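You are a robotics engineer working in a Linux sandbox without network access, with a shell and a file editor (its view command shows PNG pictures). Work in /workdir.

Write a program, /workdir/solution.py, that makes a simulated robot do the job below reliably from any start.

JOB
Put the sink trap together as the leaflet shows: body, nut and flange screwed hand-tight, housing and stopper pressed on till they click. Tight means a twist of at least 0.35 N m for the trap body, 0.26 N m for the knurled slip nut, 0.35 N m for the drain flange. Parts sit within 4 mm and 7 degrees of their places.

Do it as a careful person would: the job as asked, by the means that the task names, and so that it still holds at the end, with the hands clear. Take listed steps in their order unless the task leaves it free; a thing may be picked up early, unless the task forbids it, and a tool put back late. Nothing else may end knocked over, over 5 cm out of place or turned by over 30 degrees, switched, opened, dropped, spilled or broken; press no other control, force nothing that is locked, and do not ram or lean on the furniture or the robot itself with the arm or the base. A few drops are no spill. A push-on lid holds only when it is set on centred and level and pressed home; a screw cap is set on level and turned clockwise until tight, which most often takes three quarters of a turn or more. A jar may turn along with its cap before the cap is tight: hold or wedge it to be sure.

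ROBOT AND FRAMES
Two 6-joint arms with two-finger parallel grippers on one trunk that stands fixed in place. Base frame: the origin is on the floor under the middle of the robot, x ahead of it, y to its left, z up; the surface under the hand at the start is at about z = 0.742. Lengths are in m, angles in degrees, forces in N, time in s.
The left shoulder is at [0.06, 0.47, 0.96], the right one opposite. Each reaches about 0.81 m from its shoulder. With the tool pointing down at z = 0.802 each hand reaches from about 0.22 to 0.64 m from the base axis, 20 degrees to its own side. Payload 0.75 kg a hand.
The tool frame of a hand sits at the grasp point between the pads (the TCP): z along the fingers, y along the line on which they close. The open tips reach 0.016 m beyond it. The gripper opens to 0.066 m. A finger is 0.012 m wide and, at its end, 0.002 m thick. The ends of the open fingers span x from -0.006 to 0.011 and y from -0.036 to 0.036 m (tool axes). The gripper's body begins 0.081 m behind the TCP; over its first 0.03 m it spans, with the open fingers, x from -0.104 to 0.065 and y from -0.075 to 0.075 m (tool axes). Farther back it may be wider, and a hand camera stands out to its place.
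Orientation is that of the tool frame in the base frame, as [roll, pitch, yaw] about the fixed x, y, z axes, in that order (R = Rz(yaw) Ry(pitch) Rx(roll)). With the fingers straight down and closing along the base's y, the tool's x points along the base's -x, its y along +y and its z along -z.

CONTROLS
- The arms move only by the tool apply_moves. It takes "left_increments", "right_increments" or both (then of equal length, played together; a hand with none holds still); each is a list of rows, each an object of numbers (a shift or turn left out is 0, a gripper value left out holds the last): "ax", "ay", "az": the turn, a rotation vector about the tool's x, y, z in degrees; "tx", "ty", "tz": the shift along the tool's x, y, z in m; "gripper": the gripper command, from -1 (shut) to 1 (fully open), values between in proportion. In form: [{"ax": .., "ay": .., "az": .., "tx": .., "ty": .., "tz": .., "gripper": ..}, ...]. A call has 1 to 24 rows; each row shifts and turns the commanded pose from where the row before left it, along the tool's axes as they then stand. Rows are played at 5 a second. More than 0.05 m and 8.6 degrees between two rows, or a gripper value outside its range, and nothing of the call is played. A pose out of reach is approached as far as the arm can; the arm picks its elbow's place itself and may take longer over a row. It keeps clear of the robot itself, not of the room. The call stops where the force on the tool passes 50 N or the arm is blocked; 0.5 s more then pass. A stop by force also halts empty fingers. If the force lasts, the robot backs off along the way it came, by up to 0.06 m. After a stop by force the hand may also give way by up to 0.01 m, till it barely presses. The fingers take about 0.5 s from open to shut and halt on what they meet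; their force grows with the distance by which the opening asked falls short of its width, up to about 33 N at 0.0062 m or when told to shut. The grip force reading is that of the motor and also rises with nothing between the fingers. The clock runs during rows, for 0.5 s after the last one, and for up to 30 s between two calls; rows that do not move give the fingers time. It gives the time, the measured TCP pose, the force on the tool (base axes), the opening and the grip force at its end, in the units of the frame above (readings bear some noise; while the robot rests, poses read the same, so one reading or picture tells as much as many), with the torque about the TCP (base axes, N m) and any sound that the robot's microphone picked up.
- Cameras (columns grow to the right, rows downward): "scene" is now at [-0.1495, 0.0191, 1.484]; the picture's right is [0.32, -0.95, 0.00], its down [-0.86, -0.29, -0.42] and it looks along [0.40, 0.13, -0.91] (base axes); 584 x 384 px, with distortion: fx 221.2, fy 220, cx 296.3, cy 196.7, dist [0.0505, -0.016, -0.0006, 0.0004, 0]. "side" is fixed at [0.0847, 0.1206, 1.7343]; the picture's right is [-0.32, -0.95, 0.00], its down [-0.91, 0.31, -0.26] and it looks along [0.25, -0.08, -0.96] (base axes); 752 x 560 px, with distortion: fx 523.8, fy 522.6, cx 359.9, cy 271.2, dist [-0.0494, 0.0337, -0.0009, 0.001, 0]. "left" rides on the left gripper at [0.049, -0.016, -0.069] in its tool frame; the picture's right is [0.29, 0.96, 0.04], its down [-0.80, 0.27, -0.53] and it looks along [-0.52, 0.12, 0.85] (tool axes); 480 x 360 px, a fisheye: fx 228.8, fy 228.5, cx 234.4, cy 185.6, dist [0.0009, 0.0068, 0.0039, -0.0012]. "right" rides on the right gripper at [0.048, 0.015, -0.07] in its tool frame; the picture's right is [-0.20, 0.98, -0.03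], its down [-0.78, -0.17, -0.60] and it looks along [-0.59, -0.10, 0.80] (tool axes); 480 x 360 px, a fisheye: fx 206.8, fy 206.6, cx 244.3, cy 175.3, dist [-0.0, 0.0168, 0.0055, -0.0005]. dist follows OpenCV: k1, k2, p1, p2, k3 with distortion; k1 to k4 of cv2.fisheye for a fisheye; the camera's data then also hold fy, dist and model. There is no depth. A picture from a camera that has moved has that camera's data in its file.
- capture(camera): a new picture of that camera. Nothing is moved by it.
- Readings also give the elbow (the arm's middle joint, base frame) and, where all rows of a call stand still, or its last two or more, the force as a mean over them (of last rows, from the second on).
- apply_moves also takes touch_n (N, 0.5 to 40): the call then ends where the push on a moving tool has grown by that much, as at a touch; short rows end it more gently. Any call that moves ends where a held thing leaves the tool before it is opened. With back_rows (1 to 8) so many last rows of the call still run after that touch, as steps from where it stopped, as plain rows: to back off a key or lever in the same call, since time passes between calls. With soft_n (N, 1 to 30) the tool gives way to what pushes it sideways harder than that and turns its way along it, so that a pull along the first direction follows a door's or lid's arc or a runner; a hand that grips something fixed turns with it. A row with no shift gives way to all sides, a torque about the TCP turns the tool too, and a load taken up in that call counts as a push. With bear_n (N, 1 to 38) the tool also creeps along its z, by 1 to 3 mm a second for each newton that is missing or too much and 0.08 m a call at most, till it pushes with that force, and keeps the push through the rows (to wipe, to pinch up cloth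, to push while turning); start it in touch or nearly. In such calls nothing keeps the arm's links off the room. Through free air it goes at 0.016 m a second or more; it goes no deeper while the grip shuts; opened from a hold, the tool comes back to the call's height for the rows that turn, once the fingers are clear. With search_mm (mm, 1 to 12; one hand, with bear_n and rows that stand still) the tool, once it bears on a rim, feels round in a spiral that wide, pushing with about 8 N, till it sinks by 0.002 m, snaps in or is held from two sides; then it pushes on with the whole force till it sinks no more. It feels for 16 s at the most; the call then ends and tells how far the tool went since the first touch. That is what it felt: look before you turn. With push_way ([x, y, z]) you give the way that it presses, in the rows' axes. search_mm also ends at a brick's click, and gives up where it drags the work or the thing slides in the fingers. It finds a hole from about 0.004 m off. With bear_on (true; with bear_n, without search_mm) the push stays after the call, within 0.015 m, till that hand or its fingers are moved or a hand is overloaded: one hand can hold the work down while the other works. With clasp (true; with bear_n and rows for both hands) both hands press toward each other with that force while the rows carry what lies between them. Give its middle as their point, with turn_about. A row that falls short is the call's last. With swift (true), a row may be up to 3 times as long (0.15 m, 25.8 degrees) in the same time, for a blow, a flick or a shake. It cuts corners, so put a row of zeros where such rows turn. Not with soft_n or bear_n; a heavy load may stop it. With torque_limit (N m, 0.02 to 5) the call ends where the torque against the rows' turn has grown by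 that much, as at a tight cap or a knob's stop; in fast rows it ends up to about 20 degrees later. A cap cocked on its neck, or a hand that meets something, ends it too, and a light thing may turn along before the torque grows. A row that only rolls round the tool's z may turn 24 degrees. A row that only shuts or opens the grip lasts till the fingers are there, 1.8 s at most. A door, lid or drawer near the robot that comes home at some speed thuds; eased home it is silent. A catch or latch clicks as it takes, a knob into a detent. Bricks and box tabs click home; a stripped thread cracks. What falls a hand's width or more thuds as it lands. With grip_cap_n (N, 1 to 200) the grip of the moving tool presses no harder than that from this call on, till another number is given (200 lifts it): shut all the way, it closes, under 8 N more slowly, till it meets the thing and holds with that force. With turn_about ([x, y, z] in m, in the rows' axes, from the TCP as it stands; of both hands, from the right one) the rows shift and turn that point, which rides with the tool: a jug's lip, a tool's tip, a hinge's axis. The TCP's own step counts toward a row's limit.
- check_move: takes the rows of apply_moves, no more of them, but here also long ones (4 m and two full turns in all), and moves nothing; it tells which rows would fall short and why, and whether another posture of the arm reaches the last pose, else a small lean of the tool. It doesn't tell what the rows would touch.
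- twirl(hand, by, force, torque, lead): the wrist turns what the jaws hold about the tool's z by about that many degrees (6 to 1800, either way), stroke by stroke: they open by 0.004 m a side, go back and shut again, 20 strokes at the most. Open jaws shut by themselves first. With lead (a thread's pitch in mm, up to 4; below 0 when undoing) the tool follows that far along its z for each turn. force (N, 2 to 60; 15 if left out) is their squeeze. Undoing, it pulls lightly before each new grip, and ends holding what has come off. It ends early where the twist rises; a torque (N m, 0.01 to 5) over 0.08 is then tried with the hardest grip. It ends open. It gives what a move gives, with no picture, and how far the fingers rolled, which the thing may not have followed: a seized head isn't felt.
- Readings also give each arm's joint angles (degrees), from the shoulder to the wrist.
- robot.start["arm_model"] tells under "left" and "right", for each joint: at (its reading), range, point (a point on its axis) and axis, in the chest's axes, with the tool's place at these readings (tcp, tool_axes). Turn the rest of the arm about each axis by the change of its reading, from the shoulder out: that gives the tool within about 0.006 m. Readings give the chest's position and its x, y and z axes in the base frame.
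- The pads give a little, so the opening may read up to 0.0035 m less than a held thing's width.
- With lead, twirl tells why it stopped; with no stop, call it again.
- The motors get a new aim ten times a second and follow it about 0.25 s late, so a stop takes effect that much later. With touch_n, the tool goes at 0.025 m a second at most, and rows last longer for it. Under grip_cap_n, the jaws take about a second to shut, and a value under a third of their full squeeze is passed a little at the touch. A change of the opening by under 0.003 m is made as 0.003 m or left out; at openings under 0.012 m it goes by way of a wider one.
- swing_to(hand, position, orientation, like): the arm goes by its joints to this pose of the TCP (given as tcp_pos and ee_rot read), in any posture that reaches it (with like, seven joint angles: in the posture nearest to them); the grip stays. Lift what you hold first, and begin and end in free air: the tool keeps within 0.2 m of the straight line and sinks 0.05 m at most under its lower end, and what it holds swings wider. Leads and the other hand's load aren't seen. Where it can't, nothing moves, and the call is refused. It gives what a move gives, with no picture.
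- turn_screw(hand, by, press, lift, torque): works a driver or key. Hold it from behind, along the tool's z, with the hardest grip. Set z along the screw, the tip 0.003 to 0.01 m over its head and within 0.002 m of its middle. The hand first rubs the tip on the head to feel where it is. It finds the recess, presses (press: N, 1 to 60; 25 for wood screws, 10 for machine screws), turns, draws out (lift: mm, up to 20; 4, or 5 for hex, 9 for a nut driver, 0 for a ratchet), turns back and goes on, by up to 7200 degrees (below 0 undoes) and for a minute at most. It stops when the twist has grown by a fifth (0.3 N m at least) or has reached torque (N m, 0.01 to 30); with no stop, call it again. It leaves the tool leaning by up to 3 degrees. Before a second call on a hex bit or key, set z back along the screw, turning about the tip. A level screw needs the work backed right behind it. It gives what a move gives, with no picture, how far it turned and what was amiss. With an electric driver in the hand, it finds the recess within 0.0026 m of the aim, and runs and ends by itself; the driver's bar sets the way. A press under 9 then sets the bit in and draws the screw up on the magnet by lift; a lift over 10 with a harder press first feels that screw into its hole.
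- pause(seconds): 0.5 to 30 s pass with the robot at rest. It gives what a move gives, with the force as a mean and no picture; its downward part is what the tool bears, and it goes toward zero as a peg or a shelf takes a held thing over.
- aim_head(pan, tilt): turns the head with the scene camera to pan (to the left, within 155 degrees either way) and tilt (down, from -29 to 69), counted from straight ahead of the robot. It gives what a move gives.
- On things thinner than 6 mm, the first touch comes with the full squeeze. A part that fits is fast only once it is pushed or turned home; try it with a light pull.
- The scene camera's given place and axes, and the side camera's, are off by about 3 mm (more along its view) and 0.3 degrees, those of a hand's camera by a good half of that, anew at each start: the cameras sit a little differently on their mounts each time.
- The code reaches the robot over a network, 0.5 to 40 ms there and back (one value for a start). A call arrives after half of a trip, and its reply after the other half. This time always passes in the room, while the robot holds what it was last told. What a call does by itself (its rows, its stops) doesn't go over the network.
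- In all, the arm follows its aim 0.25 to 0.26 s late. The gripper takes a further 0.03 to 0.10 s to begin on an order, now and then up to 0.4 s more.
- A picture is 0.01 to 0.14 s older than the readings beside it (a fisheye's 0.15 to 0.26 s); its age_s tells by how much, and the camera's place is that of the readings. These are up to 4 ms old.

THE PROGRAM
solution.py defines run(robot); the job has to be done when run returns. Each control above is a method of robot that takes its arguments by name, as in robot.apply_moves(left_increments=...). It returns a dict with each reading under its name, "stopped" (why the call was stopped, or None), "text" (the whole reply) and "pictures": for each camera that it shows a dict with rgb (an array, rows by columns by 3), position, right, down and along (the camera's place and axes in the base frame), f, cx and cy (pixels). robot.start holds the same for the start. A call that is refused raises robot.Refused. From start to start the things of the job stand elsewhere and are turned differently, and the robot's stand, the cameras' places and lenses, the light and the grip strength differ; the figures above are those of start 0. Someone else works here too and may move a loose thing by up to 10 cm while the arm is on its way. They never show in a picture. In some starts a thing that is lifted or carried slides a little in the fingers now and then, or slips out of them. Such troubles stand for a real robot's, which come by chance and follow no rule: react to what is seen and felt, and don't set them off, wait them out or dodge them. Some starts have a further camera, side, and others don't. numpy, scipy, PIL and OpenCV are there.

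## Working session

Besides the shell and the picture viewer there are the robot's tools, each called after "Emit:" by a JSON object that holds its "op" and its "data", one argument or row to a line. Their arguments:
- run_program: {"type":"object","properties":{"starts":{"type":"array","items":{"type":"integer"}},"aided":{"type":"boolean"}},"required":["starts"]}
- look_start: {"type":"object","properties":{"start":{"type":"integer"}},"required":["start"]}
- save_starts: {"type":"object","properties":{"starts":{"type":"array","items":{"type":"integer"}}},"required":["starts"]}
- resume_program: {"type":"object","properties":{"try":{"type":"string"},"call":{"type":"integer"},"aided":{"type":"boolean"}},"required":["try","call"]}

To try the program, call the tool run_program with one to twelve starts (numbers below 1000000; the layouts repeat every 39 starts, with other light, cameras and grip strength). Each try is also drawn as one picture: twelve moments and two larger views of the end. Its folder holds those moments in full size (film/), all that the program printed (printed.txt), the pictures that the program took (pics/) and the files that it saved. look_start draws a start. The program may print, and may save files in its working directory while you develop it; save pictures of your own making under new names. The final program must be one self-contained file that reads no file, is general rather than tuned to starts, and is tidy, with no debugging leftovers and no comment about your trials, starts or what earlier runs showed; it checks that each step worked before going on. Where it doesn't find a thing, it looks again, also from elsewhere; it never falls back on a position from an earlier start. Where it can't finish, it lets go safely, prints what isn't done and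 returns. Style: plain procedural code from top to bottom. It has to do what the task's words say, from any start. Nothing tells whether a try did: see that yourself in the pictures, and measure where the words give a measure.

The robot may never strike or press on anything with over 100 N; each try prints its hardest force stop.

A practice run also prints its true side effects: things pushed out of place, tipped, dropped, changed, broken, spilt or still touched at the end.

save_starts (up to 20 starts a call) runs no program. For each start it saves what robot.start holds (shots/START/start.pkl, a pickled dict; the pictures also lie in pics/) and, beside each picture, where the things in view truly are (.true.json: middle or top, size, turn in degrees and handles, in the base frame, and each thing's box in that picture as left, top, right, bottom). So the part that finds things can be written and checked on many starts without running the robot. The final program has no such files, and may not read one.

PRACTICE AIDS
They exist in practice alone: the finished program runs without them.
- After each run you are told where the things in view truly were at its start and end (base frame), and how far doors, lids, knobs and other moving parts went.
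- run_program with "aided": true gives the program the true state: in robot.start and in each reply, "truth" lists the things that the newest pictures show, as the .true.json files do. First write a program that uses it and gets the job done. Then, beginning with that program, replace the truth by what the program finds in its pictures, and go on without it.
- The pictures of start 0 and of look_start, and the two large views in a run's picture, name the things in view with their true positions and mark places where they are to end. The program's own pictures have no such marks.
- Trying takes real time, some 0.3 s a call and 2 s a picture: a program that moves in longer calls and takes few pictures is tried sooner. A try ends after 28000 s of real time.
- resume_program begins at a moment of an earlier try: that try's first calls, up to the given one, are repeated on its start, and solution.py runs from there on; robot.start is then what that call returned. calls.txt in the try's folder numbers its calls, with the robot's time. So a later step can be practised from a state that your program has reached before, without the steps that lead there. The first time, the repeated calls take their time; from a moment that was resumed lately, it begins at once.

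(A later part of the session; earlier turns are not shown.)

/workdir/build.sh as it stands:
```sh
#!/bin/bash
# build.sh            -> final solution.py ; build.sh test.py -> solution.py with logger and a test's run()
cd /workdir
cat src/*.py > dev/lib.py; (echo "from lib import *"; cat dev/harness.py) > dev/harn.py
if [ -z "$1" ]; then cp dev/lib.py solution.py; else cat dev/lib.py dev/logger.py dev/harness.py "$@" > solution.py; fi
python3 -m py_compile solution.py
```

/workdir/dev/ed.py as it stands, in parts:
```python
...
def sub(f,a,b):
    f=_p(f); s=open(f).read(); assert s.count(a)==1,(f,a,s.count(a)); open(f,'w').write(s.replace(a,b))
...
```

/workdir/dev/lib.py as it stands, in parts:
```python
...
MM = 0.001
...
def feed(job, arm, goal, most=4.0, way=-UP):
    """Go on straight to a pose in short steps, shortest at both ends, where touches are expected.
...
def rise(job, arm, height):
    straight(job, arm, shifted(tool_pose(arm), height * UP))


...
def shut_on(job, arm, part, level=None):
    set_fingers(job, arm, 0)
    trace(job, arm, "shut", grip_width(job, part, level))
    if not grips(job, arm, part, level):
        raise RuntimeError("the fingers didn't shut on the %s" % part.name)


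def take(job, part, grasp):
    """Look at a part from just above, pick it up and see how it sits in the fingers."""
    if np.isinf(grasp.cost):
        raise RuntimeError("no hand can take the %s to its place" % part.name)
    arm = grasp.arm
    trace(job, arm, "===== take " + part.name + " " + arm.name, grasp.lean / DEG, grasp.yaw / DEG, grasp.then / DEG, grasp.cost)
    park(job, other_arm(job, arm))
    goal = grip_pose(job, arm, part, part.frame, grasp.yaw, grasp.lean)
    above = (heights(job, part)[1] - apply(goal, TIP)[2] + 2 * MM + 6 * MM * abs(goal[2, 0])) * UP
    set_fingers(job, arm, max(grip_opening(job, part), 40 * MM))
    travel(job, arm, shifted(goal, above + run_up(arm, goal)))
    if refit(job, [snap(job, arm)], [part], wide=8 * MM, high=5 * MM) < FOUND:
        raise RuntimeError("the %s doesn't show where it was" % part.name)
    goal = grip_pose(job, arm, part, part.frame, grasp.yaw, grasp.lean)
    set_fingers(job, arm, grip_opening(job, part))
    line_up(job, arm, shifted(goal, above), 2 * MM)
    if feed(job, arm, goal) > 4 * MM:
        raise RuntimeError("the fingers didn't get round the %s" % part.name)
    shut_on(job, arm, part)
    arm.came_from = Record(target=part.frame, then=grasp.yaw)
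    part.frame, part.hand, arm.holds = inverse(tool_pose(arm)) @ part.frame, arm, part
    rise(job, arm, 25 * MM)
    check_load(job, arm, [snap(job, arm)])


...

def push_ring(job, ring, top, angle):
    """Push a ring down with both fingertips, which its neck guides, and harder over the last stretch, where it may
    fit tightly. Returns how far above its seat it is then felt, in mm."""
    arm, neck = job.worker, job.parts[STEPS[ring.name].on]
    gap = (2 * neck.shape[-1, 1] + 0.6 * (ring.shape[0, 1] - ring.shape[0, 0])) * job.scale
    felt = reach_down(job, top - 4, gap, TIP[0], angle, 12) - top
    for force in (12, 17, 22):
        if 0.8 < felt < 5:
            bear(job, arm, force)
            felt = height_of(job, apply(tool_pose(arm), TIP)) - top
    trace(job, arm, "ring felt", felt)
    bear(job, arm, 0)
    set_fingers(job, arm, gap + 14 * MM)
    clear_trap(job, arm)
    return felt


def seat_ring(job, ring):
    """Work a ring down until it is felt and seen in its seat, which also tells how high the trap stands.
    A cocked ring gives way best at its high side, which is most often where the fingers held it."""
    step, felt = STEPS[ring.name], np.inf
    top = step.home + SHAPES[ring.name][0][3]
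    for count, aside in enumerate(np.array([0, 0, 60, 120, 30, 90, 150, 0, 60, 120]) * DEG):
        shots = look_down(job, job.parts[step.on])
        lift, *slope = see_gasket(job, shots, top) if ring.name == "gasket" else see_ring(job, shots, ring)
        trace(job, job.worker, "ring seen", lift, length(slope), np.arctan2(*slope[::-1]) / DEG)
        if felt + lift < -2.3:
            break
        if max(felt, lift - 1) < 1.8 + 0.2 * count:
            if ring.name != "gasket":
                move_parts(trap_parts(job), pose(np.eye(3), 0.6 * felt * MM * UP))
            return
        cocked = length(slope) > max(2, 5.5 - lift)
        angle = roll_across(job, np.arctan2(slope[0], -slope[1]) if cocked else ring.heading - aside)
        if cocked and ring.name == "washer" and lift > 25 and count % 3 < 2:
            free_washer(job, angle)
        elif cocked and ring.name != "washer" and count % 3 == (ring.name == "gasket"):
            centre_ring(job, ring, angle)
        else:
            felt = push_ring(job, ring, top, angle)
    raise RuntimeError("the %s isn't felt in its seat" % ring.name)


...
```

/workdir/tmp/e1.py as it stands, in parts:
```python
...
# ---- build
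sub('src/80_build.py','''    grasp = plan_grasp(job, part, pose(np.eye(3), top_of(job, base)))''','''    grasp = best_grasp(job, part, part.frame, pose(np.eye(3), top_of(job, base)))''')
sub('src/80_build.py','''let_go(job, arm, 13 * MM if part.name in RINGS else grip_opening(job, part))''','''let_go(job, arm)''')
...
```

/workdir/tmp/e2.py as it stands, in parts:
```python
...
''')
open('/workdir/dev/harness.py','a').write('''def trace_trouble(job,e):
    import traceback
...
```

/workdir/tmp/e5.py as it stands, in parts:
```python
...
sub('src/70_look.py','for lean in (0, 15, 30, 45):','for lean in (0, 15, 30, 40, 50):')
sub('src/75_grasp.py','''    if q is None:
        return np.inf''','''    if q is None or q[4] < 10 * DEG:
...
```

View /workdir/tmp/m.png

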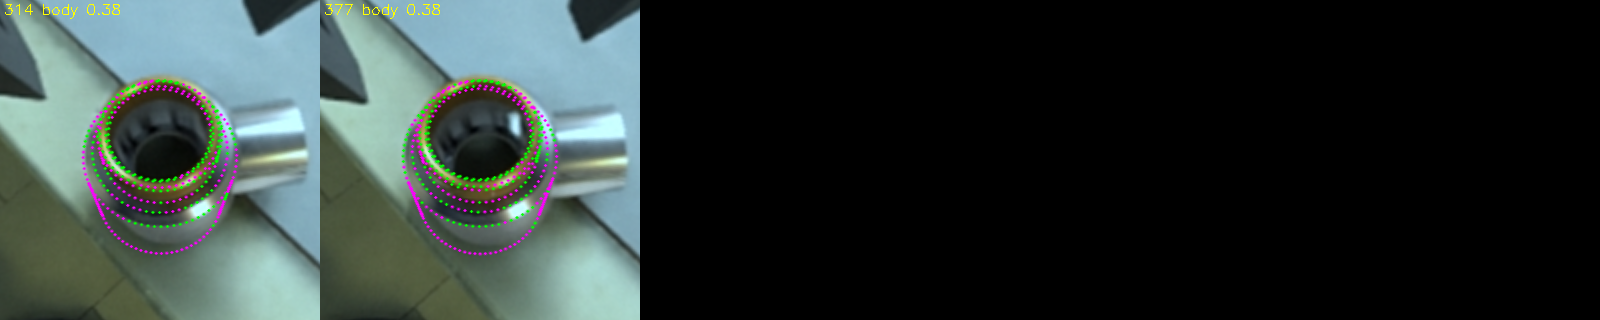

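```bash
cd /workdir && cat src/55_find.py
```

```text
# ---------------------------------------------------------------- finding the parts

MIDDLE = np.array([0.43, 0.02, 0.0])
REACH = (0.25, 0.49, 0)
RAIL = 7.5 * MM
BOARD = 5.5 * MM
APART = 28 * MM
# Merits of a fit from which a part counts as likely, and as plainly, found.
LIKELY = 0.38
PLAIN = 0.48


def nearest_views(shots, point, count=6):
    views = [shot for shot in shots if sample(clear_view(shot), project(shot, point[None]))[0] > 0]
    return sorted(views, key=lambda shot: length(camera_pose(shot)[:3, 3] - point))[:count]


def red_places(shots):
    """The few places on the table that are most clearly redder than everything round them."""
    places, chosen = MIDDLE + 0.755 * UP + lattice(REACH, 5 * MM), []
    around = np.array([np.zeros(3)] + [65 * MM * heading(angle) for angle in np.arange(6) * 60 * DEG])
    redness = np.zeros((len(around), len(places)))
    for shot in shots:
        red, green, blue = np.log(shot.rgb.astype(np.float32) + 15).transpose(2, 0, 1)
        mask = np.clip(red - np.maximum(green, blue) - 0.35, 0, 0.3) * clear_view(shot)
        redness += sample(cv2.GaussianBlur(mask, (0, 0), 16), project(shot, places + around[:, None]))
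    excess = redness[0] - redness[1:].max(0)
    for _ in range(3):
        chosen.append(places[excess.argmax()])
        excess[length(places - chosen[-1]) < 40 * MM] = -np.inf
    return chosen


def measure_seal(job, shots):
    """The red seal is told by its colour. It gives the parts' size and, lying on its rails, the board's height."""
    fits, shifts = [], lattice((0.028, 0.028, 0.028), 2.5 * MM)
    for rank, place in enumerate(red_places(shots)):
        for job.scale in (0.92, 0.97, 1.02, 1.07):
            seal, views = make_part("seal", pose(np.eye(3), place)), nearest_views(shots, place)
            seal.frame[:3, 3] += shifts[try_shifts(job, views, [seal], (), shifts, 1.2, 10 * MM).argmax()]
            score = fit_parts(job, views, [seal], doubt=2 * MM, size=0.03) - 0.03 * rank
            fits.append((score, job.scale, seal.frame[2, 3] - RAIL))
    score, job.scale, job.board = max(fits)
    if score < SURE:
        raise RuntimeError("the seal doesn't show")


def resting_frames(job, part):
    """The ways in which a part can lie on a level top, with its middle over the origin; upright comes first."""
    frames = [np.eye(4)]
    if part.name in RINGS:
        return [shifted(frames[0], RAIL * UP)] + frames
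    corners = np.array([(radius, z) for radius, *ends in part.shape[:, 1:4] for z in ends]) * job.scale
    hull = ConvexHull(np.vstack([corners, corners * [-1, 1]]))
    inner, outer, low, high = job.scale * part.shape[:, :4].T
    centre = np.average((low + high) / 2, weights=(outer ** 2 - inner ** 2) * (high - low))
    for (x, z, offset), side in zip(hull.equations, hull.points[hull.simplices]):
        ends = np.sort((side - [0, centre]) @ [-z, x])
        if x > -0.01 and z > -0.99 and max(ends[0], -ends[1]) < 1 * MM:
            for yaw in np.arange(24 if z < 0.99 else 1) * 15 * DEG:
                rotation = about(2, yaw) @ about(1, 0.9999 * np.arctan2(x, -z))
                frames.append(pose(rotation, [*-rotation[:2, 2] * corners[-1, 1] / 2, -offset]))
    return frames


def standing_out(scores):
    """How far each score in a square of 3 mm steps exceeds those 6 mm off. An outline that merely lies along
    a straight edge, or in clutter, doesn't stand out."""
    ring = np.uint8(abs(length(lattice((2, 2, 0), 1)) - 2.1) < 0.2).reshape(5, 5)
    square = scores.reshape(int(np.sqrt(len(scores))), -1)
    return (square - 0.7 * cv2.dilate(square, ring, borderValue=1)).ravel()


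def examine(job, shots, part, frame):
    """A copy of a part, fitted to the pictures near a frame, with the fit's merit. It keeps the frame's tilt
    unless another is clearly better."""
    trial, views = copy_at(part, frame), nearest_views(shots, middle_of(job, copy_at(part, frame)))
    trial.merit = 0.0
    if len(views) < 3:
        return trial
    rough_fit(job, views, [trial], (), 4 * MM, 7.5 * MM)
    score, level = fit_parts(job, views, [trial], doubt=1.5 * MM, tilt=0.01 * DEG), trial.frame
    tilted = fit_parts(job, views, [trial], doubt=3.5 * MM, tilt=10 * DEG) - 0.03 * (frame[2, 2] > 0.99)
    if tilted < score:
        trial.frame = level
    if -BOARD - 5 * MM < heights(job, trial)[0] - job.board < RAIL + 5 * MM:
        peak = standing_out(try_shifts(job, views, [trial], (), lattice((7 * MM, 7 * MM, 0), 3 * MM)))[12]
        trial.merit = max(score, tilted) + peak - 0.06 * (frame[2, 2] < -0.99)
    return trial


def search(job, shots, part, frames, lost):
    """The likeliest frames of a part all over the table, apart from the places of parts that aren't lost."""
    shifts, found, chosen = lattice((0.037, 0.037, 0), 3 * MM), [], []
    taken = [middle_of(job, job.parts[name]) for name in SHAPES if name not in lost]
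    taken = KDTree(np.vstack([job.leaflet] + taken)[:, :2])
    for tile in MIDDLE + job.board * UP + lattice(REACH, 0.06):
        views = nearest_views(shots, tile + part.shape[-1, 3] / 2 * UP, 4)
        free = taken.query((tile + shifts)[:, :2])[0] > APART
        for frame in frames if free.any() else ():
            scores = free * standing_out(try_shifts(job, views, [copy_at(part, shifted(frame, tile))], (), shifts,
                                                    1.2, 7 * MM))
            found.append((scores.max(), shifted(frame, tile + shifts[scores.argmax()])))
    for _, frame in sorted(found, key=lambda place: -place[0])[:60]:
        if all(length((frame - other)[:3, 3]) > 20 * MM or length((frame - other)[:3, 2]) > 0.4 for other in chosen):
            chosen.append(frame)
    return chosen[:5 + len(frames) // 8]


def locate(job, shots, lost):
    """Find lost parts anywhere on the table, first standing and then lying in any way; the best fits get their
    places first, the stopper a little later, since its plain disc fits other rims too. Returns the names
    of those that don't show."""
    for standing, needed in ((True, PLAIN), (False, LIKELY)):
        trials = []
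        for part in map(job.parts.get, lost):
            frames = resting_frames(job, part)
            if standing:
                frames = [frame for frame in frames if abs(frame[2, 2]) > 0.99]
            else:
                frames += [shifted(frame, -BOARD * UP) for frame in frames]
            trials += [examine(job, shots, part, frame) for frame in search(job, shots, part, frames, lost)]
        for trial in sorted(trials, key=lambda each: 0.15 * (each.name == "stopper") - each.merit):
            trace_found(job, trial)
            if trial.name in lost and trial.merit > needed and all(
                    length((middle_of(job, job.parts[name]) - middle_of(job, trial))[:2]) > APART
                    for name in SHAPES if name not in lost):
                job.parts[trial.name].frame = trial.frame
                lost = [name for name in lost if name != trial.name]
    return lost


def leaflet_spots(spots):
    """The spots on the slanting plane behind the board, which bears most of them."""
    spots = spots[(abs(spots - [0.72, 0.1, 0.88]) < [0.18, 0.5, 0.16]).all(1)]
    terms, miss = np.c_[spots[:, 1:], np.ones(len(spots))], np.zeros(len(spots))
    for _ in range(20):
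        weight = 1 / np.hypot(miss, 2 * MM)
        miss = spots[:, 0] - terms @ np.linalg.lstsq(terms * weight[:, None], spots[:, 0] * weight, rcond=None)[0]
    return spots[abs(miss) < 4 * MM]


def map_surroundings(job, points):
    """Keep the spots of the leaflet and other scenery, the rails' place, and how far the board surely goes."""
    places = np.array([[*middle_of(job, part)[:2], heights(job, part)[0]] for part in job.parts.values()])
    above = points[:, 2] - job.board
    apart = KDTree(places[:, :2]).query(points[:, :2])[0]
    points = points[(above > 0.02) & (above < 0.27) & (points[:, 0] > 0.3) & ((apart > 0.06) | (above > 0.1))]
    job.scenery = KDTree(np.vstack([job.leaflet, points[KDTree(points).query(points, 5)[0][:, 4] < 0.04]]))
    job.rails = [job.parts[name].frame[:3, 3].copy() for name in RINGS]
    corners = cv2.convexHull(np.float32(places[places[:, 2] > job.board - BOARD / 2, :2]))[:, 0]
    job.board_outline = np.c_[corners, np.full(len(corners), job.board)]


def find_everything(job):
    """Look round with both arms; learn their errors from the pictures, and find all the parts in them."""
    for arm in job.arms:
        swing(job, arm, PARKED)
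    shots = [shot for arm in job.arms for shot in survey(job, arm)]
    spots = calibrate(job, shots).points
    job.leaflet = leaflet_spots(spots)
    measure_seal(job, shots)
    job.parts = {name: make_part(name, pose(np.eye(3), MIDDLE + job.board * UP)) for name in SHAPES}
    missing = locate(job, shots, list(SHAPES))
    map_surroundings(job, spots)
    if missing:
        look_again(job, job.parts[missing[0]])
        map_surroundings(job, spots)


def still_there(job, shots, part):
    trial = examine(job, shots, part, part.frame)
    trace_found(job, trial)
    if trial.merit > PLAIN:
        part.frame = trial.frame
    return trial.merit > PLAIN


def as_one(job, parts):
    """Parts that stand in one another, the cup first, as one part."""
    tubes = np.vstack([part.shape + (part.frame - parts[0].frame)[2, 3] / job.scale * np.array([0, 0, 1, 1, 0, 0])
                       for part in parts if part.name not in RINGS + ("strainer",)])
    return Record(name="trap", shape=tubes[tubes[:, 3].argsort()], frame=parts[0].frame, hand=None)


def on_top(job, part, height):
    return copy_at(part, pose(np.eye(3), on_axis(job, height)))


def find_trap(job, shots, top, lost):
    """Find the trap, with or without a further part on top, where it stood or else anywhere on the table."""
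    traps = [as_one(job, trap_parts(job) + more) for more in ([], [top])]
    trials = [examine(job, shots, trap, trap.frame) for trap in traps]
    if max(trial.merit for trial in trials) < PLAIN:
        trials += [examine(job, shots, trap, frame) for trap in traps
                   for frame in search(job, shots, trap, [np.eye(4)], lost + job.built)]
    best = max(trials, key=lambda trial: trial.merit)
    trace_found(job, *trials)
    if best.merit > LIKELY:
        centre_trap(job, best.frame[:3, 3])
    return best.merit > LIKELY


def shows_on_trap(job, shots, top):
    """Whether a part shows on the trap. A ring can't be told from the shoulder that it lies on."""
    views = nearest_views(shots, top_of(job, top))
    rough_fit(job, views, [top], trap_parts(job), 3 * MM, 4 * MM)
    score = fit_parts(job, views, [top], trap_parts(job), doubt=1.5 * MM, lift=1 * MM)
    trace(job, job.worker, "shows on trap", score, (top.frame[:3, 3] - on_axis(job, 0)) / MM)
    return top.name not in RINGS and score > SURE


def look_again(job, part):
    """Look over the whole board for what has moved or fallen, and from elsewhere if the trap or the part whose
    turn it is doesn't show. That part may have come off the trap, or have dropped into its place on it."""
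    shots = []
    height = height_of(job, part.frame[:3, 3]) if part.name in job.built else STEPS[part.name].rest
    job.built = [name for name in job.built if name != part.name]
    for turned in (0, 60):
        shots += [shot for arm in job.arms for shot in look_round(job, arm, turned)]
        lost = [name for name in SHAPES if name not in job.built and not still_there(job, shots, job.parts[name])]
        if job.built and not find_trap(job, shots, on_top(job, part, height), lost):
            continue
        on_trap = job.built and part.name in lost and shows_on_trap(job, shots, on_top(job, part, height))
        missing = locate(job, shots, [name for name in lost if name != part.name or not on_trap])
        if on_trap or job.built and turned and part.name in missing:
            put_at(job, part, height)
            job.built.append(part.name)
        if part.name in job.built or part.name not in missing:
            return
    raise RuntimeError("the pictures don't show the %s" % ("trap standing" if job.built else part.name))
```

```bash
cd /workdir && cp -r src tmp/src_058 && cat > tmp/e.py <<'E'
import sys; sys.path.insert(0,'/workdir/dev')
from ed import *
sub('75_grasp','''    if feed(job, arm, goal) > 4 * MM:
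        raise RuntimeError("the fingers didn't get round the %s" % part.name)
    shut_on(job, arm, part)
    arm.came''','''    left = feed(job, arm, goal)
    if left > (7 if part.name == "body" else 4) * MM:
        raise RuntimeError("the fingers didn't get round the %s" % part.name)
    if left > 1 * MM and part.name == "body":
        rise(job, arm, 2.5 * MM)  # off its shoulder
    shut_on(job, arm, part)
    arm.came''')
sub('80_build','def push_ring(job, ring, top, angle):','def push_ring(job, ring, top, angle, stretch=5):')
sub('80_build','if 0.8 < felt < 5:','if 0.8 < felt < stretch:')
sub('80_build','felt = push_ring(job, ring, top, angle)','felt = push_ring(job, ring, top, angle, 5 if ring.name == "seal" else 7 + count / 2)')
E
cat dev/ed.py; python3 tmp/e.py; cat src/30_cam.py src/35_calib.py src/50_survey.py; sed -n 30,240p src/40_parts.py
```

```text
def _p(f): return '/workdir/'+f if '/' in f else '/workdir/src/'+f+'.py'
def sub(f,a,b):
    f=_p(f); s=open(f).read(); assert s.count(a)==1,(f,a,s.count(a)); open(f,'w').write(s.replace(a,b))
def between(f,a,z,b):
    f=_p(f); s=open(f).read(); i=s.index(a); j=s.index(z,i) if z else len(s); open(f,'w').write(s[:i]+b+s[j:])


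# ---------------------------------------------------------------- cameras

def snap(job, arm):
    """Take a picture with a hand's camera and keep the readings that go with it."""
    lens = job.robot.capture(camera=arm.name)["pictures"][arm.name]
    told = pose(Rotation.from_matrix(np.array([lens["right"], lens["down"], lens["along"]]).T).as_matrix(),
                lens["position"])
    arm.lens = lens
    if arm.mount is None:
        arm.mount = inverse(chain(arm, arm.read)[0]) @ told
    return Record(arm=arm, lens=lens, rgb=np.ascontiguousarray(lens["rgb"], np.uint8), gap=arm.gap,
                  reads={each.name: each.read.copy() for each in job.arms}, smooth=None, clear=None, maps={})


def camera_in_tool(arm):
    return pose(turn(arm.errors[12:]) @ arm.mount[:3, :3], arm.mount[:3, 3] + arm.errors[9:12])


def camera_pose(shot):
    return tool_pose(shot.arm, shot.reads[shot.arm.name]) @ camera_in_tool(shot.arm)


def to_pixels(lens, points):
    """Fisheye projection of points given in the camera's frame."""
    across = np.hypot(points[..., 0], points[..., 1]) + 1e-12
    angle = np.arctan2(across, points[..., 2])
    bent = angle * np.polyval(np.r_[lens["dist"][3::-1], 1], np.minimum(angle, 1.5) ** 2)
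    return points[..., :2] * (bent / across)[..., None] * [lens["f"], lens["fy"]] + [lens["cx"], lens["cy"]]


def to_rays(lens, pixels):
    flat = (np.asarray(pixels, float) - [lens["cx"], lens["cy"]]) / [lens["f"], lens["fy"]]
    bent = angle = length(flat)[..., None]
    for _ in range(8):
        angle = bent / np.polyval(np.r_[lens["dist"][3::-1], 1], np.minimum(angle, 1.5) ** 2)
    return np.concatenate([unit(flat) * np.sin(angle), np.cos(angle)], -1)


def project(shot, points):
    return to_pixels(shot.lens, apply(inverse(camera_pose(shot)), points))


def sample(image, pixels):
    """Image values at an array of pixel positions; zero outside the picture."""
    flat = pixels.reshape(-1, 2).astype(np.float32)
    grid = np.resize(flat, (len(flat) // 1024 + 1, 1024, 2))
    values = cv2.remap(image, grid, None, cv2.INTER_LINEAR)
    return values.reshape((-1,) + image.shape[2:])[:len(flat)].reshape(pixels.shape[:-1] + image.shape[2:])


# ---------------------------------------------------------------- finding the arms' errors

PIXEL = 1 / 215.0
READ_NOISE = 0.03 * DEG
ERROR_SPREAD = np.r_[np.array([1.5, 1, 1, 3, 3, 3, 0.6, 0.8, 0.8]) * DEG, [2 * MM] * 3, [0.2 * DEG] * 3]


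def finger_hulls(gap, margin=0.0):
    """Corners of the convex pieces that make up both fingers, in the tool's frame."""
    levels = np.array([(16, -1, 7.3, 3), (0, -9, 11, 9), (-56, -34, 27, 30), (-80, -34, 27, 36)]) * MM
    return [np.array([[x, side * (gap / 2 + y), z] for z, low, high, thick in levels[k:k + 2]
                      for x in (low, high + margin) for y in (0, thick)]) for side in (-1, 1) for k in range(3)]


def paint_hull(mask, pixels):
    cv2.fillConvexPoly(mask, cv2.convexHull(np.round(pixels).astype(np.int32)), 0)


def clear_view(shot):
    """Mask of the picture without the fingers and the lens's dark rim."""
    if shot.clear is None:
        mask = np.zeros(shot.lens["rgb"].shape[:2], np.uint8)
        centre = np.array([shot.lens["cx"], shot.lens["cy"]])
        rim = to_pixels(shot.lens, np.array([np.sin(58 * DEG), 0, np.cos(58 * DEG)])) - centre
        cv2.circle(mask, np.round(centre).astype(int).tolist(), int(rim[0]), 1, -1)
        into_camera = inverse(camera_in_tool(shot.arm))
        for hull in finger_hulls(shot.gap):
            points = np.vstack([(hull[:, None] * k + hull * (1 - k)).reshape(-1, 3) for k in (0.25, 0.5)])
            paint_hull(mask, to_pixels(shot.lens, apply(into_camera, points)))
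        shot.clear = cv2.erode(mask, np.ones((5, 5)), borderValue=0)
    return shot.clear


def camera_slopes(job, shots):
    """How each camera shifts and turns with both arms' errors and with each picture's reading noise."""
    slopes = np.zeros((len(shots), 6, 30 + 6 * len(shots)))
    for k, shot in enumerate(shots):
        arm, read, first = shot.arm, shot.reads[shot.arm.name], 15 * (shot.arm is job.arms[1])
        joints = jacobian(arm, true_angles(arm, read), camera_pose(shot)[:3, 3])
        slopes[k, :, first:first + 9] = joints @ joint_errors(arm, read)
        slopes[k, :, first + 9:first + 15] = np.kron(np.eye(2), tool_pose(arm, read)[:3, :3])
        slopes[k, :, 30 + 6 * k:36 + 6 * k] = joints
    return slopes


def correct_arms(job, shots, change):
    for k, arm in enumerate(job.arms):
        arm.errors = arm.errors + change[15 * k:15 * k + 15]
    for shot, noise in zip(shots, change[30:].reshape(-1, 6)):
        shot.reads[shot.arm.name] += noise
        shot.clear = None


def match_features(shots):
    """Rays to distinct spots in all pictures, the picture of each, and the pairs that look alike."""
    sift = cv2.SIFT_create(1200, contrastThreshold=0.012, enable_precise_upscale=True)
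    rays, looks, pairs = [], [], []
    for shot in shots:
        mask = cv2.erode(clear_view(shot), np.ones((9, 9)))
        spots, look = sift.detectAndCompute(cv2.cvtColor(shot.rgb, cv2.COLOR_RGB2GRAY), mask)
        fine = np.array([spot.size < 10 for spot in spots])
        rays.append(to_rays(shot.lens, [spot.pt for spot in spots])[fine])
        looks.append(np.sqrt(look / look.sum(1, keepdims=True))[fine])
    first = np.cumsum([0] + [len(r) for r in rays])
    for i in range(len(shots)):
        for j in range(i):
            unlike = 1 - looks[i] @ looks[j].T
            mine, theirs = np.arange(len(unlike)), unlike.argmin(1)
            best, second = np.partition(unlike, 1, axis=1)[:, :2].T
            good = (unlike.argmin(0)[theirs] == mine) & (best < 0.65 * second)
            pairs.append(np.c_[first[i] + mine[good], first[j] + theirs[good]])
    return np.vstack(rays), np.repeat(np.arange(len(shots)), np.diff(first)), np.vstack(pairs)


def world_rays(shots, rays, picture):
    cameras = np.array([camera_pose(shot) for shot in shots])[picture]
    return cameras[:, :3, 3], np.einsum("nij,nj->ni", cameras[:, :3, :3], rays)


def make_rays_meet(job, shots, rays, picture, pairs):
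    """First estimate of the arms' errors: matched rays have to cross. Returns the pairs that do."""
    one, two = pairs.T
    spread = np.tile(ERROR_SPREAD, 2)
    for tolerance in np.geomspace(12, 0.6, 24):
        eyes, ways = world_rays(shots, rays, picture)
        a, b, base = ways[one], ways[two], eyes[two] - eyes[one]
        size = PIXEL * np.sqrt(length(np.cross(base, a)) ** 2 + length(np.cross(base, b)) ** 2 + 1e-4)
        normal = np.cross(a, b)
        miss = (normal * base).sum(1) / size
        cameras = camera_slopes(job, shots)[:, :, :30]
        slope = (np.einsum("ni,nij->nj", np.c_[-normal, np.cross(a, np.cross(b, base))], cameras[picture[one]])
                 + np.einsum("ni,nij->nj", np.c_[normal, np.cross(b, np.cross(base, a))], cameras[picture[two]]))
        slope /= size[:, None]
        weight = 0.1 / (tolerance ** 2 + miss ** 2)
        errors = np.concatenate([arm.errors for arm in job.arms])
        correct_arms(job, [], -np.linalg.solve((slope.T * weight) @ slope + np.diag(spread ** -2),
                                               slope.T @ (weight * miss) + errors / spread ** 2))
    return pairs[abs(miss) < 1.5]


def triangulate(eyes, ways, spot):
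    """Where each spot's rays meet, each ray's miss in pixels, and how wide apart the spot's rays are."""
    across = np.eye(3) - ways[:, :, None] * ways[:, None, :]
    miss = np.zeros(len(spot))
    for _ in range(8):
        weighted = across / (1 + miss ** 2)[:, None, None]
        normal, pull = np.zeros((spot.max() + 1, 3, 3)), np.zeros((spot.max() + 1, 3, 1))
        np.add.at(normal, spot, weighted)
        np.add.at(pull, spot, weighted @ eyes[:, :, None])
        points = np.linalg.solve(normal + 1e-12 * np.eye(3), pull)[:, :, 0]
        miss = length(unit(points[spot] - eyes) - ways) / PIXEL
    values = abs(np.linalg.eigvalsh(normal)) + 1e-20
    return points, miss, np.sqrt(values[:, 0] / values[:, 2])


def calibrate(job, shots):
    """Bundle adjustment of the joints' and camera mounts' errors on spots that several pictures share."""
    rays, picture, pairs = match_features(shots)
    pairs = make_rays_meet(job, shots, rays, picture, pairs)
    links = sparse.coo_matrix((np.ones(len(pairs)), pairs.T), (len(rays),) * 2)
    spot = connected_components(links, directed=False)[1]
    points, miss, width = triangulate(*world_rays(shots, rays, picture), spot)
    keep = (miss < 2.5) & (width[spot] > 0.03)
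    keep &= np.bincount(spot, keep)[spot] >= 3
    rays, picture = rays[keep], picture[keep]
    used, spot = np.unique(spot[keep], return_inverse=True)
    points, rows = points[used], np.arange(len(rays) + 1)
    spread = np.r_[np.tile(ERROR_SPREAD, 2), np.full(6 * len(shots), READ_NOISE)]
    total = np.r_[job.arms[0].errors, job.arms[1].errors, np.zeros(6 * len(shots))]
    for _ in range(15):
        eyes, ways = world_rays(shots, rays, picture)
        seen, far = unit(points[spot] - eyes), length(points[spot] - eyes)
        miss = length(seen - ways) / PIXEL
        weight = (1 / PIXEL / np.sqrt(0.1 + miss ** 2))[:, None, None]
        by_point = (np.eye(3) - seen[:, :, None] * seen[:, None, :]) / far[:, None, None] * weight
        by_camera = np.concatenate([-by_point, cross_matrix(ways) * weight], 2)
        cameras = sparse.bsr_matrix((by_camera, picture, rows), (3 * len(rays), 6 * len(shots))).tocsr()
        spots = sparse.bsr_matrix((by_point, spot, rows), (3 * len(rays), 3 * len(points))).tocsr()
        firmness = np.zeros((len(points), 3, 3)) + 10 * np.eye(3)
        np.add.at(firmness, spot, by_point.transpose(0, 2, 1) @ by_point)
        give = sparse.block_diag(np.linalg.inv(firmness)).tocsr()
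        residual, coupling = ((seen - ways) * weight[:, 0]).ravel(), cameras.T @ spots
        slopes = camera_slopes(job, shots).reshape(6 * len(shots), -1)
        normal = slopes.T @ (cameras.T @ cameras - coupling @ give @ coupling.T).toarray() @ slopes
        pull = slopes.T @ (cameras.T @ residual - coupling @ (give @ (spots.T @ residual)))
        change = -np.linalg.solve(normal + np.diag(spread ** -2), pull + total / spread ** 2)
        points -= (give @ (spots.T @ residual + coupling.T @ (slopes @ change))).reshape(-1, 3)
        total += change
        correct_arms(job, shots, change)
    return Record(points=points, miss=np.median(miss), count=np.bincount(picture, miss < 0.7, len(shots)),
                  firmness=normal + np.diag(spread ** -2))


# ---------------------------------------------------------------- looking round

PARKED = np.array([5, 0, 85, 0, 90, 0]) * DEG
FINGERS_DOWN = np.diag([-1.0, 1.0, -1.0])
OVERVIEWS = [(0.33, 0.38, 0.93, 10, 0), (0.28, 0.22, 0.91, 0, -12), (0.30, 0.06, 0.91, -10, -5),
             (0.42, 0.03, 0.90, 10, 8), (0.56, 0.06, 0.91, -40, 25), (0.52, 0.20, 0.90, 20, 0),
             (0.52, 0.34, 0.92, 70, -10), (0.42, 0.22, 0.89, 110, 0)]
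SLANT_VIEWS = [(0.44, 0.15, 0.92, 185, 0), (0.40, 0.15, 0.89, -80, 0), (0.36, 0.12, 1.02, 15, 5),
               (0.50, 0.10, 0.92, 25, 35), (0.46, 0.02, 0.93, 40, 85), (0.38, -0.02, 0.94, 55, 80)]


def survey_pose(arm, x, y, z, yaw, lean):
    """A pose on the arm's own side; yaw counts toward the other side, lean away from the shoulder."""
    side = np.sign(arm.shoulder[1])
    place = np.array([x, side * y, z])
    outward = unit((place - arm.shoulder) * [1, 1, 0])
    return pose(turn(np.cross(outward, UP) * lean * DEG) @ about(2, -side * yaw * DEG) @ FINGERS_DOWN, place)


def survey(job, arm):
    """Pictures of the board and the leaflet from many postures of one arm."""
    shots = []
    for place in OVERVIEWS + SLANT_VIEWS:
        q = solve(arm, survey_pose(arm, *place))
        swing(job, arm, q)
        follow(job, arm, [q])
        shots.append(snap(job, arm))
    swing(job, arm, PARKED)
    return shots


def look_round(job, arm, turned):
    """Pictures of the arm's side of the board, from above all that stands on it."""
    park(job, other_arm(job, arm))
    set_fingers(job, arm, OPEN)
    shots, lowest = [], max(heights(job, part)[1] for part in job.parts.values()) + 40 * MM
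    for x, y, z, yaw, lean in OVERVIEWS:
        travel(job, arm, survey_pose(arm, x, y, max(z, lowest), yaw + turned, lean))
        shots.append(snap(job, arm))
    return shots


def copy_at(part, frame):
    return Record(name=part.name, shape=part.shape, frame=frame, hand=None)


def carrier_of(part, shot=None):
    return np.eye(4) if part.hand is None else tool_pose(part.hand, shot and shot.reads[part.hand.name])


def place_of(part, shot=None):
    return carrier_of(part, shot) @ part.frame


def top_of(job, part):
    return apply(place_of(part), part.shape[-1, 3] * job.scale * UP)


def middle_of(job, part):
    return apply(place_of(part), part.shape[-1, 3] * job.scale / 2 * UP)


def heights(job, part):
    """How low and how high a part reaches, however it lies."""
    frame = place_of(part)
    along, across = part.shape[:, 2:4] * frame[2, 2], part.shape[:, 1:2] * length(frame[:2, 2])
    return frame[2, 3] + job.scale * np.array([(along - across).min(), (along + across).max()])


def behind(tubes, points, eye):
    """Which of the points the tubes hide from the eye; all in the tubes' frame."""
    solids = np.vstack([tubes[:, :4] - tubes[:, 5:] * [0, 0, 0, 1], tubes[:, :4] + tubes[:, [4, 5, 5, 5]] * [1, -1, 0, 0]])
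    inner, outer, low, high = (solids + np.array([1, -1, 1, -1]) * 0.15 * MM).T[:, :, None]
    way = eye - points + 1e-9
    ends = np.sort(np.clip([(low - points[:, 2]) / way[:, 2], (high - points[:, 2]) / way[:, 2]], 0, 1), 0)
    closest = np.clip(-(points * way)[:, :2].sum(1) / (way ** 2)[:, :2].sum(1), *ends)
    radius = length(points[:, :2] + np.array([*ends, closest])[..., None] * way[:, :2])
    return np.any((ends[1] > ends[0]) & (radius[2] < outer) & (radius.max(0) > inner), 0)


def seen_shape(part):
    """A part's tubes as they show; a ring's rounded edges make it look thinner than it is."""
    return part.shape + np.array([0, 0, 0.5, -0.4, 0, 0]) * MM * (part.name in RINGS)


def rims(part):
    """Radius and height of the circular edges that show on a part, at the nominal size."""
    if part.name in RINGS:
        return np.array([(r, z) for r in part.shape[0, :2] for z in seen_shape(part)[0, 2:4]])
    found = set()
    for inner, _, _, high, bevel, _ in part.shape[part.shape[:, 0] > 0][-1:]:
        found |= {(inner + bevel, high), (inner, high - bevel)}
    for _, outer, low, high, _, bevel in part.shape:
        found |= {(outer, low), (outer, high - bevel), (outer - bevel, high)}
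    return np.array(sorted(found))


def outline(job, part, eye, spacing):
    """Points on the rims and flanks that the eye sees, and the way the outline runs there."""
    tubes, points, ways = seen_shape(part) * job.scale, [], []
    for radius, z in rims(part) * job.scale:
        angle = np.linspace(0, 2 * np.pi, int(2 * np.pi * radius / spacing), endpoint=False)
        points.append(np.c_[radius * np.cos(angle), radius * np.sin(angle), z + 0 * angle])
        ways.append(np.c_[-np.sin(angle), np.cos(angle), 0 * angle])
    for _, outer, low, high, _, bevel in tubes[tubes[:, 1] < 0.7 * length(eye[:2])]:
        z = np.arange(low + spacing / 2, high - bevel, spacing)[:, None]
        for side in (-1, 1):
            points.append(outer * heading(np.arctan2(eye[1], eye[0]) + side * np.arccos(outer / length(eye[:2])))
                          + z * UP)
            ways.append(UP + 0 * z)
    points, ways = np.vstack(points), np.vstack(ways)
    seen = ~behind(tubes, points, eye)
    return points[seen], ways[seen]


def contrast(shot):
    """The picture, smoothed a little, on a scale on which its grain is about the same everywhere."""
    if shot.smooth is None:
        shot.smooth = cv2.GaussianBlur(np.sqrt(shot.rgb.astype(np.float32) + 20), (0, 0), 0.7)
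    return shot.smooth


def edge_map(shot, blur):
    """Which way the picture's edges run, as the cosine and sine of twice the angle; strong ones count no more."""
    if blur not in shot.maps:
        x, y = (cv2.Scharr(contrast(shot), cv2.CV_32F, k, 1 - k, scale=1 / 32) for k in (1, 0))
        power = (x * x + y * y).sum(2)
        level = 0.5 * power + cv2.GaussianBlur(power, (0, 0), 1.5) + 0.1
        field = np.dstack([(y * y - x * x).sum(2), -2 * (x * y).sum(2)]) * (clear_view(shot) / level)[..., None]
        shot.maps[blur] = cv2.GaussianBlur(field, (0, 0), blur)
    return shot.maps[blur]


def in_sight(job, shot, part, others, spacing):
    """The part's outline in the base frame, without what the fingers and other parts hide."""
    frame, eye = place_of(part, shot), camera_pose(shot)[:3, 3]
    points, ways = outline(job, part, apply(inverse(frame), eye), spacing)
    points = apply(frame, points)
    seen = sample(clear_view(shot), project(shot, points)) > 0
    for other in others:
        into = inverse(place_of(other, shot))
        apart = angle_between(-apply(into, eye), into[:3, :3] @ (frame[:3, 3] - eye))
        if other is not part and apart * length(apply(into, eye)) < 0.11:
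            seen &= ~behind(other.shape * job.scale, apply(into, points), apply(into, eye))
    return points[seen], ways[seen] @ frame[:3, :3].T


def edges_near(job, shot, part, others=(), spacing=2 * MM):
    """Follow a part's outline through a picture. Gives its points, how the picture's outline shifts
    crosswise when they move, and where and how strong the edges are that lie beside each."""
    points, ways = in_sight(job, shot, part, others, spacing)
    nudged = project(shot, points[:, None] + 0.1 * MM * np.eye(4, 3, -1))
    pixels, slope = nudged[:, 0], (nudged[:, 1:] - nudged[:, :1]) / (0.1 * MM)
    along = np.einsum("ni,nij->nj", ways, slope)
    across = unit(along)[:, ::-1] * [1, -1]
    grid = pixels[:, None] + across[:, None] * EDGE_STEPS[:, None]
    profile = sum(sample(contrast(shot), grid + k * spacing * along[:, None]) for k in (-0.33, 0, 0.33)) / 3
    step = length(profile[:, 2:] - profile[:, :-2])
    before, at, after = step[:, :-2], step[:, 1:-1], step[:, 2:]
    peak = (at > before) & (at >= after) & (sample(clear_view(shot), grid[:, 2:-2]) > 0)
    return Record(points=points, pixels=pixels, slope=np.einsum("nij,nj->ni", slope, across),
                  offset=EDGE_STEPS[2:-2] + peak * 0.25 * (after - before) / (abs(2 * at - before - after) + 1e-9),
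                  strength=peak * at ** 2 / (at ** 2 + 0.6 ** 2), span=np.minimum(length(along) * spacing, 4))


def likeness(edges, blur):
    """For each outline point: how well edges within blur pixels bear it out, and their mean offset."""
    weight = edges.strength * np.exp(-0.5 * (edges.offset / blur) ** 2)
    total = weight.sum(1)
    return np.minimum(total, 1), (weight * edges.offset).sum(1) / (total + 1e-9)


def along_edges(shot, points, ways, shifts=0.0, blur=0.7):
    """How well a picture's edges run the given ways at the points, after each of the shifts."""
    along = unit(project(shot, points + 0.1 * MM * ways) - project(shot, points))
    found = sample(edge_map(shot, blur), project(shot, points + shifts))
    return found[..., 0] * (along[..., 0] ** 2 - along[..., 1] ** 2) + found[..., 1] * 2 * along.prod(-1)


def try_shifts(job, shots, parts, others, shifts, blur=0.7, spacing=4 * MM):
    """How well the parts' outlines would lie on the pictures' edges after each of the shifts."""
    total, count = np.zeros(len(shifts)), 1
    for shot in shots:
        for part in parts:
            points, ways = in_sight(job, shot, part, others, spacing)
            carried = (place_of(part, shot) @ inverse(place_of(part, shots[0])))[:3, :3]
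            total += along_edges(shot, points, ways, (shifts @ carried.T)[:, None], blur).sum(1)
            count += len(points)
    return total / count


def lattice(reach, step):
    """Shifts in even steps, up to a reach along x, y and z."""
    axes = [np.arange(-int(r / step), int(r / step) + 1) * step for r in reach]
    return np.stack(np.meshgrid(*axes, indexing="ij"), -1).reshape(-1, 3)


def move_parts(parts, move, shot=None):
    for part in parts:
        part.frame = inverse(carrier_of(part, shot)) @ move @ place_of(part, shot)


def rough_fit(job, shots, parts, others, wide, high):
    shifts = lattice((wide, wide, high), 1.2 * MM)
    move_parts(parts, pose(np.eye(3), shifts[try_shifts(job, shots, parts, others, shifts).argmax()]), shots[0])


def fit_parts(job, shots, parts, others=(), doubt=3 * MM, tilt=2 * DEG, size=1e-5, lift=9 * MM):
    """Shift and tilt parts that hang together until their outlines lie on the pictures' edges.
    Returns the share of the outline that is borne out."""
    start = place_of(parts[0], shots[0])
    spread = np.r_[3 * doubt, 3 * doubt, lift, tilt, tilt, size, np.full(3 * len(shots), 0.3 * MM)]
    total, score = np.zeros(len(spread)), 0.0
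    for reach in np.geomspace(doubt, 0.15 * MM, 14):
        normal, pull, borne, whole = np.diag(spread ** -2), -total / spread ** 2, 0, 1e-9
        frame = place_of(parts[0], shots[0])
        centre = apply(frame, parts[0].shape[-1, 3] * job.scale * UP)
        for k, shot in enumerate(shots):
            carried = place_of(parts[0], shot) @ inverse(frame)
            for part in parts:
                edges = edges_near(job, shot, part, [*parts, *others])
                slope = edges.slope @ carried[:3, :3]
                lever = apply(inverse(carried), edges.points) - centre
                rows = np.zeros((len(slope), len(spread)))
                rows[:, :6] = np.c_[slope, np.cross(lever, slope) @ start[:3, :2], (lever * slope).sum(1)]
                rows[:, 6 + 3 * k:9 + 3 * k] = slope * (part.hand is not shot.arm)
                edges.offset = edges.offset - (rows[:, 6:] @ total[6:])[:, None]
                blur = np.clip(reach * length(slope), 0.6, 5)
                weight, offset = likeness(edges, blur[:, None])
                borne, whole = borne + weight @ edges.span, whole + edges.span.sum()
                weight = 0.05 * weight * edges.span / blur ** 2
                normal += (rows.T * weight) @ rows
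                pull += rows.T @ (weight * offset)
        change = np.linalg.solve(normal, pull) * 1.3
        total += change
        job.scale *= 1 + change[5]
        move_parts(parts, shifted(swung(np.eye(4), turn(start[:3, :2] @ change[3:5]), centre),
                                  change[:3] + change[5] * (frame[:3, 3] - centre)), shots[0])
        score = borne / whole
    return score
```

```bash
cd /workdir && ./build.sh tmp/t0.py && df -h /workdir | tail -1 && du -sh runs
```

```text
/dev/vda        252G  5.3G   76G   7% /
3.8G	runs
```

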